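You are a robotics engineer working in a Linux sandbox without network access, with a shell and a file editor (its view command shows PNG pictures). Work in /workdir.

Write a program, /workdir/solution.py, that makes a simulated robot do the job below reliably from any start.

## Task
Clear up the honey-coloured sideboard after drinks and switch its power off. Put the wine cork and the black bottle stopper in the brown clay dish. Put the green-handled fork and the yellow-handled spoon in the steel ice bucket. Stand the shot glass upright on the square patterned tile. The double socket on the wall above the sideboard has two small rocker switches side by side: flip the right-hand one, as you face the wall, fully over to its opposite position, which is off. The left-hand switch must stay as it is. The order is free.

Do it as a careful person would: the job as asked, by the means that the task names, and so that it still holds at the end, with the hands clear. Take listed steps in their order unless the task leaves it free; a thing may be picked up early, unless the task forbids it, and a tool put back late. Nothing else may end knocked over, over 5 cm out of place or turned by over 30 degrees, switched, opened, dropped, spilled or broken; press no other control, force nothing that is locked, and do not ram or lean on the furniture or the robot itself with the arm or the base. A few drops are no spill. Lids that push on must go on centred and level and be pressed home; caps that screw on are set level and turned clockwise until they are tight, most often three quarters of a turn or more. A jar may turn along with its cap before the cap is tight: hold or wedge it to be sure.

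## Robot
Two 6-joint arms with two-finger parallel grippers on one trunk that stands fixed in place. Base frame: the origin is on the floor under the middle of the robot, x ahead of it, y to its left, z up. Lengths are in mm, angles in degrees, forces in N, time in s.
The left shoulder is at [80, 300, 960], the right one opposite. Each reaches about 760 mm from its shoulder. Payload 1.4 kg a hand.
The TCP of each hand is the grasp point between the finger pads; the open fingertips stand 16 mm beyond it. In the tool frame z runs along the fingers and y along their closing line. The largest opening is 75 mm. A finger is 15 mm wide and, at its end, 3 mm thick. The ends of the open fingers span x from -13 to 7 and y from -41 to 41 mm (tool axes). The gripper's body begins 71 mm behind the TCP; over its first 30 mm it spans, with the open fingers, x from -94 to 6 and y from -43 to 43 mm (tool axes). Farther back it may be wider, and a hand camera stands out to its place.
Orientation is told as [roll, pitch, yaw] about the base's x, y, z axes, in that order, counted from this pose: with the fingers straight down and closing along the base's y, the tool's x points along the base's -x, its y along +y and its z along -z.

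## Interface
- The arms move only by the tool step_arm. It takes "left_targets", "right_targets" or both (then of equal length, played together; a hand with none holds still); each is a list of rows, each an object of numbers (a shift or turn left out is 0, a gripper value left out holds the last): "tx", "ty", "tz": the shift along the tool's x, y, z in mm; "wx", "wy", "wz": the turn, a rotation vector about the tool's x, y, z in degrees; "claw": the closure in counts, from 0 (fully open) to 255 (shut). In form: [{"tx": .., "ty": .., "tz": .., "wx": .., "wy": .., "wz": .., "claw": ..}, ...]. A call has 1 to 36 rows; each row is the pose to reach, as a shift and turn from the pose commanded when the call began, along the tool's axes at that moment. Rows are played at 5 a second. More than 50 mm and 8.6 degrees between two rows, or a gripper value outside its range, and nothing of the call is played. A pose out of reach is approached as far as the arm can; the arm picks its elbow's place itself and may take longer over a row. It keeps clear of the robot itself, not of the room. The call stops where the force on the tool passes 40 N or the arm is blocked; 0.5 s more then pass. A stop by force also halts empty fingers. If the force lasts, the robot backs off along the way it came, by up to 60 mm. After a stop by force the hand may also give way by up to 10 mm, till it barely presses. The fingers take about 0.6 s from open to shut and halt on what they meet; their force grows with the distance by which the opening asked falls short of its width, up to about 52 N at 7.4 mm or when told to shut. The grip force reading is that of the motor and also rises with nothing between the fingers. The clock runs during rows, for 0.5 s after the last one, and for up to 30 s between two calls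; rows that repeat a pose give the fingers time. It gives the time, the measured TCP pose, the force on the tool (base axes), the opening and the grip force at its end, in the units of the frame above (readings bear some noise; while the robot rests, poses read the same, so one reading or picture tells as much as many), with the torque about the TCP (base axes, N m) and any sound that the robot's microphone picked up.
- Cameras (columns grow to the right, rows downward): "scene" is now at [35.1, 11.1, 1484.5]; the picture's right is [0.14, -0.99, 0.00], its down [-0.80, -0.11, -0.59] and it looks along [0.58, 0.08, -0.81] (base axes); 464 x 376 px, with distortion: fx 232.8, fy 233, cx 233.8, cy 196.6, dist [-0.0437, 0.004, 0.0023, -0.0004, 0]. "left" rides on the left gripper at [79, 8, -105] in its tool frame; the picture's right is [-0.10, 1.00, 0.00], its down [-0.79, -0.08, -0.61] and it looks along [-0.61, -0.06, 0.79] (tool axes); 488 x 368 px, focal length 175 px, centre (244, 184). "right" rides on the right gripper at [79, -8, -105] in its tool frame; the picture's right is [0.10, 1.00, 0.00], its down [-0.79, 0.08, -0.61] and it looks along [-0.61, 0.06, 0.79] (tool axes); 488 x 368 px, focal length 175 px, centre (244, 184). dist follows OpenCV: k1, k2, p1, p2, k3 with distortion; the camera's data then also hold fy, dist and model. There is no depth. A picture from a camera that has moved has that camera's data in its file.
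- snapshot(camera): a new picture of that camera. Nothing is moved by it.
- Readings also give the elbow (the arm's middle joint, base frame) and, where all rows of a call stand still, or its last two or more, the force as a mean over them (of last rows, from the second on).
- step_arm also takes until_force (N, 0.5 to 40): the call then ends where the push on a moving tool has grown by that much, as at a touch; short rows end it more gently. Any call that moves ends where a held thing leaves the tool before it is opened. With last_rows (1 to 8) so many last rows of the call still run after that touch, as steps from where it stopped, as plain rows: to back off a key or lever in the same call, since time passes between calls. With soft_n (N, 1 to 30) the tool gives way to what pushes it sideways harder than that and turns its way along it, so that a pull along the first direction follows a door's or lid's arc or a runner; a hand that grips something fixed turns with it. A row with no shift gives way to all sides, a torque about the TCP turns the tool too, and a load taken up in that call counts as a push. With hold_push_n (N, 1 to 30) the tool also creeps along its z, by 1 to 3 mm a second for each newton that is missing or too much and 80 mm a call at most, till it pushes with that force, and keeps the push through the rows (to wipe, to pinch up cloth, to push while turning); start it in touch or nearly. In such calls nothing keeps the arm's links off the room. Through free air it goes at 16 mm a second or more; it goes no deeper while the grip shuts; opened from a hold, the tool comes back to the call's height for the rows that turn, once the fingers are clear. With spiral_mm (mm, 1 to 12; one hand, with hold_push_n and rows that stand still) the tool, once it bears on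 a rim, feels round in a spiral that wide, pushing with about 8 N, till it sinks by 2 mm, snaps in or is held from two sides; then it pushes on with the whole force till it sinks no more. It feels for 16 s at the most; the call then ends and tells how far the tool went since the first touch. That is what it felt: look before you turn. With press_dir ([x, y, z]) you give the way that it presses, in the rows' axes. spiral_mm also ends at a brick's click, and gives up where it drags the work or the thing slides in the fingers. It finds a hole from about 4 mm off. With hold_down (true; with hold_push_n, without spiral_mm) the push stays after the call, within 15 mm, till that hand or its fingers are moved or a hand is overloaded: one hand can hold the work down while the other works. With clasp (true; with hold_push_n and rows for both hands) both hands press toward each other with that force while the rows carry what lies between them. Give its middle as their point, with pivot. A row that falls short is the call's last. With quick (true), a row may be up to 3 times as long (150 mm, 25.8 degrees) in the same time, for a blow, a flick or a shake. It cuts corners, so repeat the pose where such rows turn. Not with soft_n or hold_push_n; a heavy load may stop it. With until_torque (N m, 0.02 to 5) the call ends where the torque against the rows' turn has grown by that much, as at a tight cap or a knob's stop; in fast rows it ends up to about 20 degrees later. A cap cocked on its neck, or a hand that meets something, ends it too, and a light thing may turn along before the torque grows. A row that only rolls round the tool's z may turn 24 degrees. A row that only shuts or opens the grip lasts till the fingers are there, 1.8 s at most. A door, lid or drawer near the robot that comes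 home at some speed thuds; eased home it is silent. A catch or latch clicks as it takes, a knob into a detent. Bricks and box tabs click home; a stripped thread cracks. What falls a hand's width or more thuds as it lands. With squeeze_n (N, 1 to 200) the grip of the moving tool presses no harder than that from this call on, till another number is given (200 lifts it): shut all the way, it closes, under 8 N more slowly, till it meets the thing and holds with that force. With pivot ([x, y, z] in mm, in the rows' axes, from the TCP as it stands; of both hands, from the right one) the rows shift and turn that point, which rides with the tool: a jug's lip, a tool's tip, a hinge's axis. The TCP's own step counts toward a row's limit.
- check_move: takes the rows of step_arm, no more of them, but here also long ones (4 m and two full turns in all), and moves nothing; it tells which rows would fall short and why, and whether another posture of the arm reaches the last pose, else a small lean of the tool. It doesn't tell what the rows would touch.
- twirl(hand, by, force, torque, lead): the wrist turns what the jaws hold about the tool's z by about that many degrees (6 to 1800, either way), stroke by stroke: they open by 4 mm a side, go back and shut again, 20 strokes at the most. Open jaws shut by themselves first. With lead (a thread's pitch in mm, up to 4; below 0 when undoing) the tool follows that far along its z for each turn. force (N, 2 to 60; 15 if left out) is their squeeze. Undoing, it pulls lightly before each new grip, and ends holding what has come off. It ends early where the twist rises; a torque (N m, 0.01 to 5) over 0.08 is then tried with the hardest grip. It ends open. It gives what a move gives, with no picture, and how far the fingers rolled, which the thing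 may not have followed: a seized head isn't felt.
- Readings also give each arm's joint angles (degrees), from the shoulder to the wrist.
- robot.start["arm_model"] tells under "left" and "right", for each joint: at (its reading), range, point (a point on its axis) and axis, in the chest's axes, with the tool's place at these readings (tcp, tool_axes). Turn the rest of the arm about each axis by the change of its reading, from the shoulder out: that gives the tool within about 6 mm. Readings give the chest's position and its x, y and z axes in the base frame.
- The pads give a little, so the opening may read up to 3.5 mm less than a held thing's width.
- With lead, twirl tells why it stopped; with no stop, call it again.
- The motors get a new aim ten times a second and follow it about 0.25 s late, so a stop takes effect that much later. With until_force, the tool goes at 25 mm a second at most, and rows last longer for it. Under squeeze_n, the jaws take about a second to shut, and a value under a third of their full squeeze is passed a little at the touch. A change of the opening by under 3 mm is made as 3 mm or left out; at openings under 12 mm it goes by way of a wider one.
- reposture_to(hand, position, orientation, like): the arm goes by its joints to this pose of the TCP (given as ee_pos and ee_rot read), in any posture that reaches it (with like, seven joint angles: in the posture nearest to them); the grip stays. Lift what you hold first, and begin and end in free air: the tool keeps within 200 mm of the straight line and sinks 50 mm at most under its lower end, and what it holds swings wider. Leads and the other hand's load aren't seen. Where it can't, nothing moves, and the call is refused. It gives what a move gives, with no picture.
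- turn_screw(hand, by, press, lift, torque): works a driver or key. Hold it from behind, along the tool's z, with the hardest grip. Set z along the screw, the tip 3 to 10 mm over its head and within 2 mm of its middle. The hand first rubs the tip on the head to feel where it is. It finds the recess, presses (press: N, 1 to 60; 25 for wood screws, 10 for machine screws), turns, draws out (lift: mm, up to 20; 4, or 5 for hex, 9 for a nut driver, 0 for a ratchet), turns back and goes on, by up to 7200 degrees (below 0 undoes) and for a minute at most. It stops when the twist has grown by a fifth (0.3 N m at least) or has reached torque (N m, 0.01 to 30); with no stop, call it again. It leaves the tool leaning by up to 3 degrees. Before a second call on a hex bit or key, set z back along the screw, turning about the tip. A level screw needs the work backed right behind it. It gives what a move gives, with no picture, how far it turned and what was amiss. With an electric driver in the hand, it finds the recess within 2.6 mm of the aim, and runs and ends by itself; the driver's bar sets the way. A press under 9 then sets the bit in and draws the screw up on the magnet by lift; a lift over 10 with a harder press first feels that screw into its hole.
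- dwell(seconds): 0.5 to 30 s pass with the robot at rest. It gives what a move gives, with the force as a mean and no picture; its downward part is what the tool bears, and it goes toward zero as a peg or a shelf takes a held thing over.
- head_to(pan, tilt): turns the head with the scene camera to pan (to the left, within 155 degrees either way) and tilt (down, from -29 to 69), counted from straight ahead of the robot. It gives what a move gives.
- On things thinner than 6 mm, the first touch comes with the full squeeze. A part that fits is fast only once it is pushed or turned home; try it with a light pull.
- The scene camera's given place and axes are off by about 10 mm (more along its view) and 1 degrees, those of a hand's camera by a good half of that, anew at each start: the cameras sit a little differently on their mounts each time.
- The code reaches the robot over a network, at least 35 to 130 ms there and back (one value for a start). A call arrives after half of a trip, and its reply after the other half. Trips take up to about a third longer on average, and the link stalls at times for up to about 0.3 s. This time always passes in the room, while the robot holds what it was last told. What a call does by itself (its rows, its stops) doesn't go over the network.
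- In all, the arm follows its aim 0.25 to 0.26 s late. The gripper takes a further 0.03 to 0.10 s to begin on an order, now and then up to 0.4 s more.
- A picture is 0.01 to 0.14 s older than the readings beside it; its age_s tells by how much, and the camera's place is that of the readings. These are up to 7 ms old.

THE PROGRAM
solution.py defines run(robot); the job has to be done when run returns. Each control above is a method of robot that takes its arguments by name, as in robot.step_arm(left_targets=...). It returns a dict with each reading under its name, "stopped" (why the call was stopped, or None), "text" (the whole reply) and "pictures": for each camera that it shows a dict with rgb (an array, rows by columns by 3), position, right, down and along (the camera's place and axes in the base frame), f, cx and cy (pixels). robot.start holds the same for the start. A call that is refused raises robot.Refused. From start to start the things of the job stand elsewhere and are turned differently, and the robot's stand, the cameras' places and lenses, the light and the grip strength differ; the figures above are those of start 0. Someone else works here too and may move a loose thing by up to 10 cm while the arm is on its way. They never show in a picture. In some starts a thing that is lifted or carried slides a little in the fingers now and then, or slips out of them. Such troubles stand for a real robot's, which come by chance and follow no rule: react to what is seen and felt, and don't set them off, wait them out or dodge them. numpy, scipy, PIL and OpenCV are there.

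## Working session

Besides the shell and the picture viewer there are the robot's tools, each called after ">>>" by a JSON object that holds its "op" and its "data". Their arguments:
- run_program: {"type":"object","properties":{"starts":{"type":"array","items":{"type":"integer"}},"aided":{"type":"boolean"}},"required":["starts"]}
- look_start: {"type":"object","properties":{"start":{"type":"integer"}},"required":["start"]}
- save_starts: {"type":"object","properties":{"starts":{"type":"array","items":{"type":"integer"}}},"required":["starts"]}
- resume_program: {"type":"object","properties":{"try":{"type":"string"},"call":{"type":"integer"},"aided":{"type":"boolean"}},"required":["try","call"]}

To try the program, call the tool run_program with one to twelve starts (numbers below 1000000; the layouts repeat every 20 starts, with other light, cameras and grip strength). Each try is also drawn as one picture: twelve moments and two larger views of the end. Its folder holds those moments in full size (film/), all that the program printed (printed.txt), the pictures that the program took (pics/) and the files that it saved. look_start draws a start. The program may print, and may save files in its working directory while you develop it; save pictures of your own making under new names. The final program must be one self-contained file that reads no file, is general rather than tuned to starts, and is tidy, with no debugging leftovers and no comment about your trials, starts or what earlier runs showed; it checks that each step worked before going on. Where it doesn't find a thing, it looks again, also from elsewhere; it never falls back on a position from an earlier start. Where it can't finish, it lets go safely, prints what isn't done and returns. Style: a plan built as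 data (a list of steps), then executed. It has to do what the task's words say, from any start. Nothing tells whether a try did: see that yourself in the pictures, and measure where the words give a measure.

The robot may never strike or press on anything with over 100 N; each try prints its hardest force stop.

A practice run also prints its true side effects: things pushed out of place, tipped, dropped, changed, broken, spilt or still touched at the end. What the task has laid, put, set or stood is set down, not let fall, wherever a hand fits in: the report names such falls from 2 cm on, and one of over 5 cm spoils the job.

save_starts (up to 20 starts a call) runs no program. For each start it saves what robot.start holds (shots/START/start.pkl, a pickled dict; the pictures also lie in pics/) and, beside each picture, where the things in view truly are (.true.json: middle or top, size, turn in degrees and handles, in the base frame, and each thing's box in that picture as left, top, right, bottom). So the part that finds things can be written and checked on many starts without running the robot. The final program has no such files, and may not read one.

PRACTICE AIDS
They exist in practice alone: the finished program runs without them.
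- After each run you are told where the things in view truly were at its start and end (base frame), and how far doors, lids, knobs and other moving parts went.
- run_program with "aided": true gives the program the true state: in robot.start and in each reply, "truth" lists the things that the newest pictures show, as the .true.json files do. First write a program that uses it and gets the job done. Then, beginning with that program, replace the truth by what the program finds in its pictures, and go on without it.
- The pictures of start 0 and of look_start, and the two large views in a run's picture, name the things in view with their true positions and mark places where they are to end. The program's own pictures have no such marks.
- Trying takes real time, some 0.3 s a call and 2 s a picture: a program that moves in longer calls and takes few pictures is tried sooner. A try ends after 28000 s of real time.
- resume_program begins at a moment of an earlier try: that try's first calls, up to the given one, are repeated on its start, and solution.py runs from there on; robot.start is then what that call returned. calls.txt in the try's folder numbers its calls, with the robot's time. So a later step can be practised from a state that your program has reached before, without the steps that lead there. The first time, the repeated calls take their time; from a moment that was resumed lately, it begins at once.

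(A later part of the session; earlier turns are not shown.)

View /workdir/view/c8_ends.png

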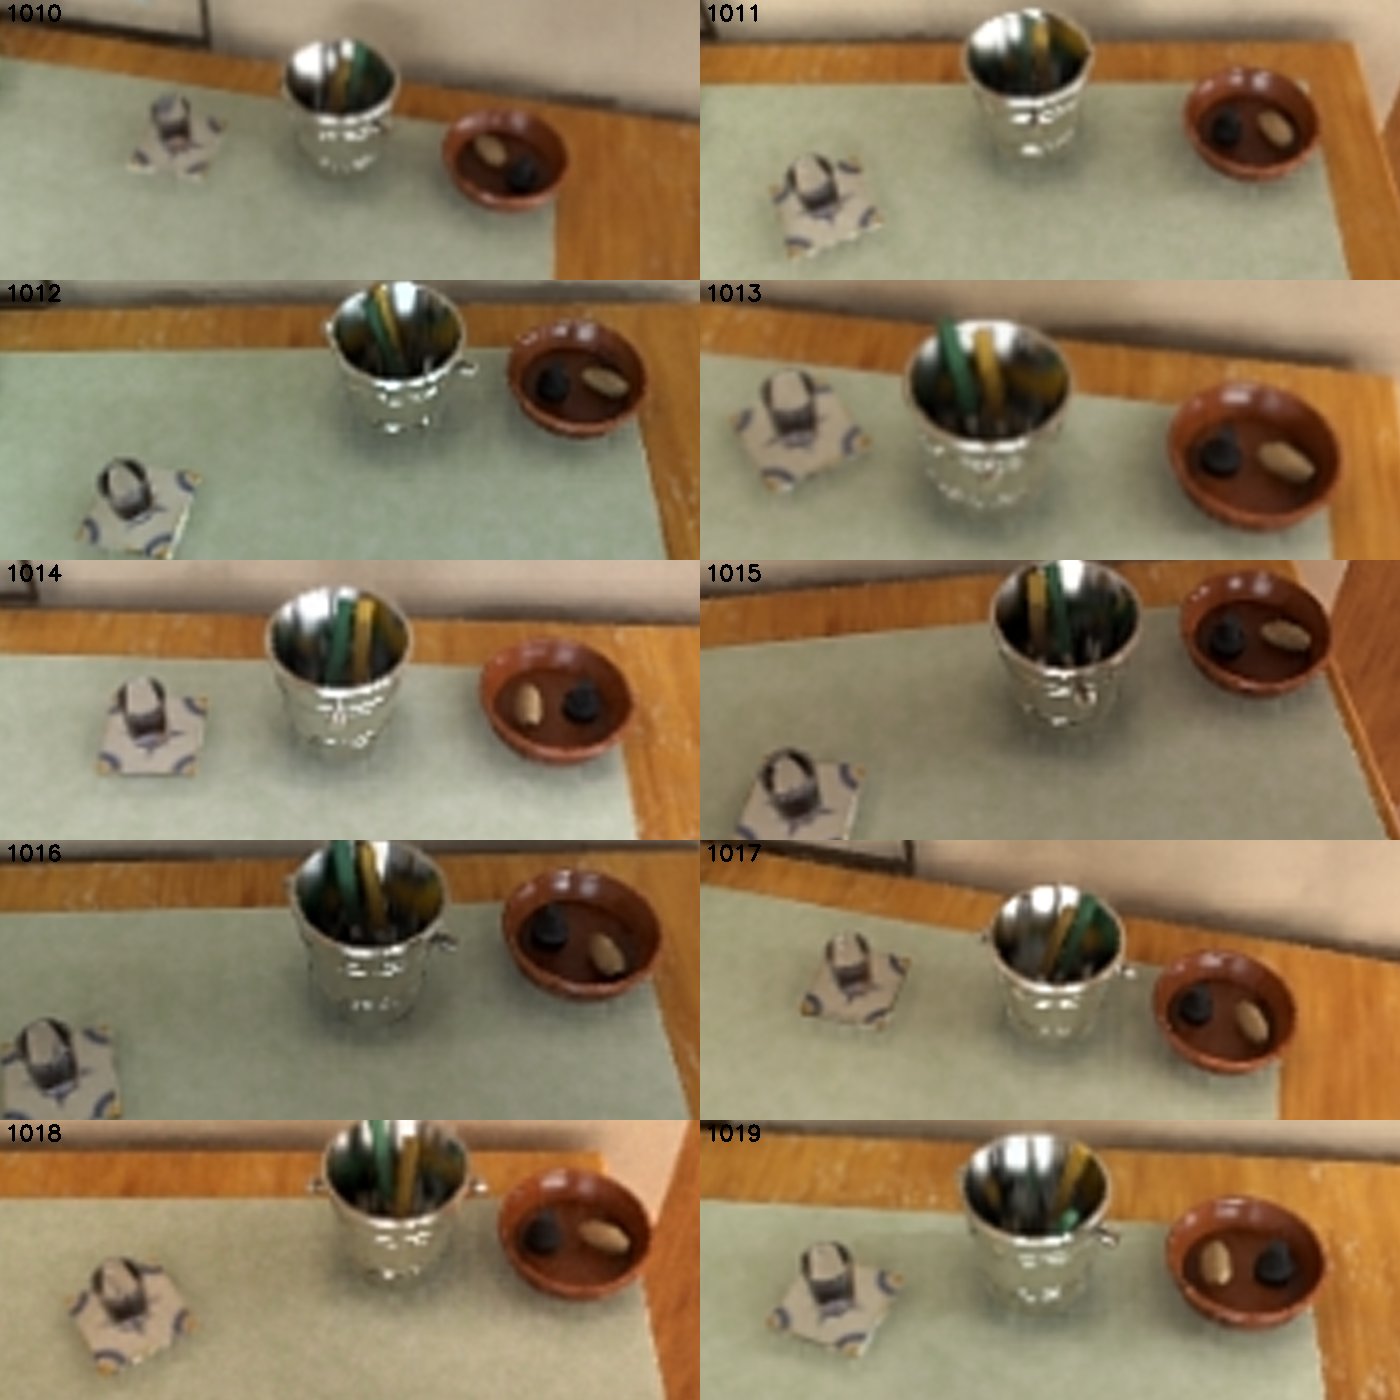

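```bash
cd /workdir && cmp solution.py sol_v4.py && echo final
```

```text
final
```

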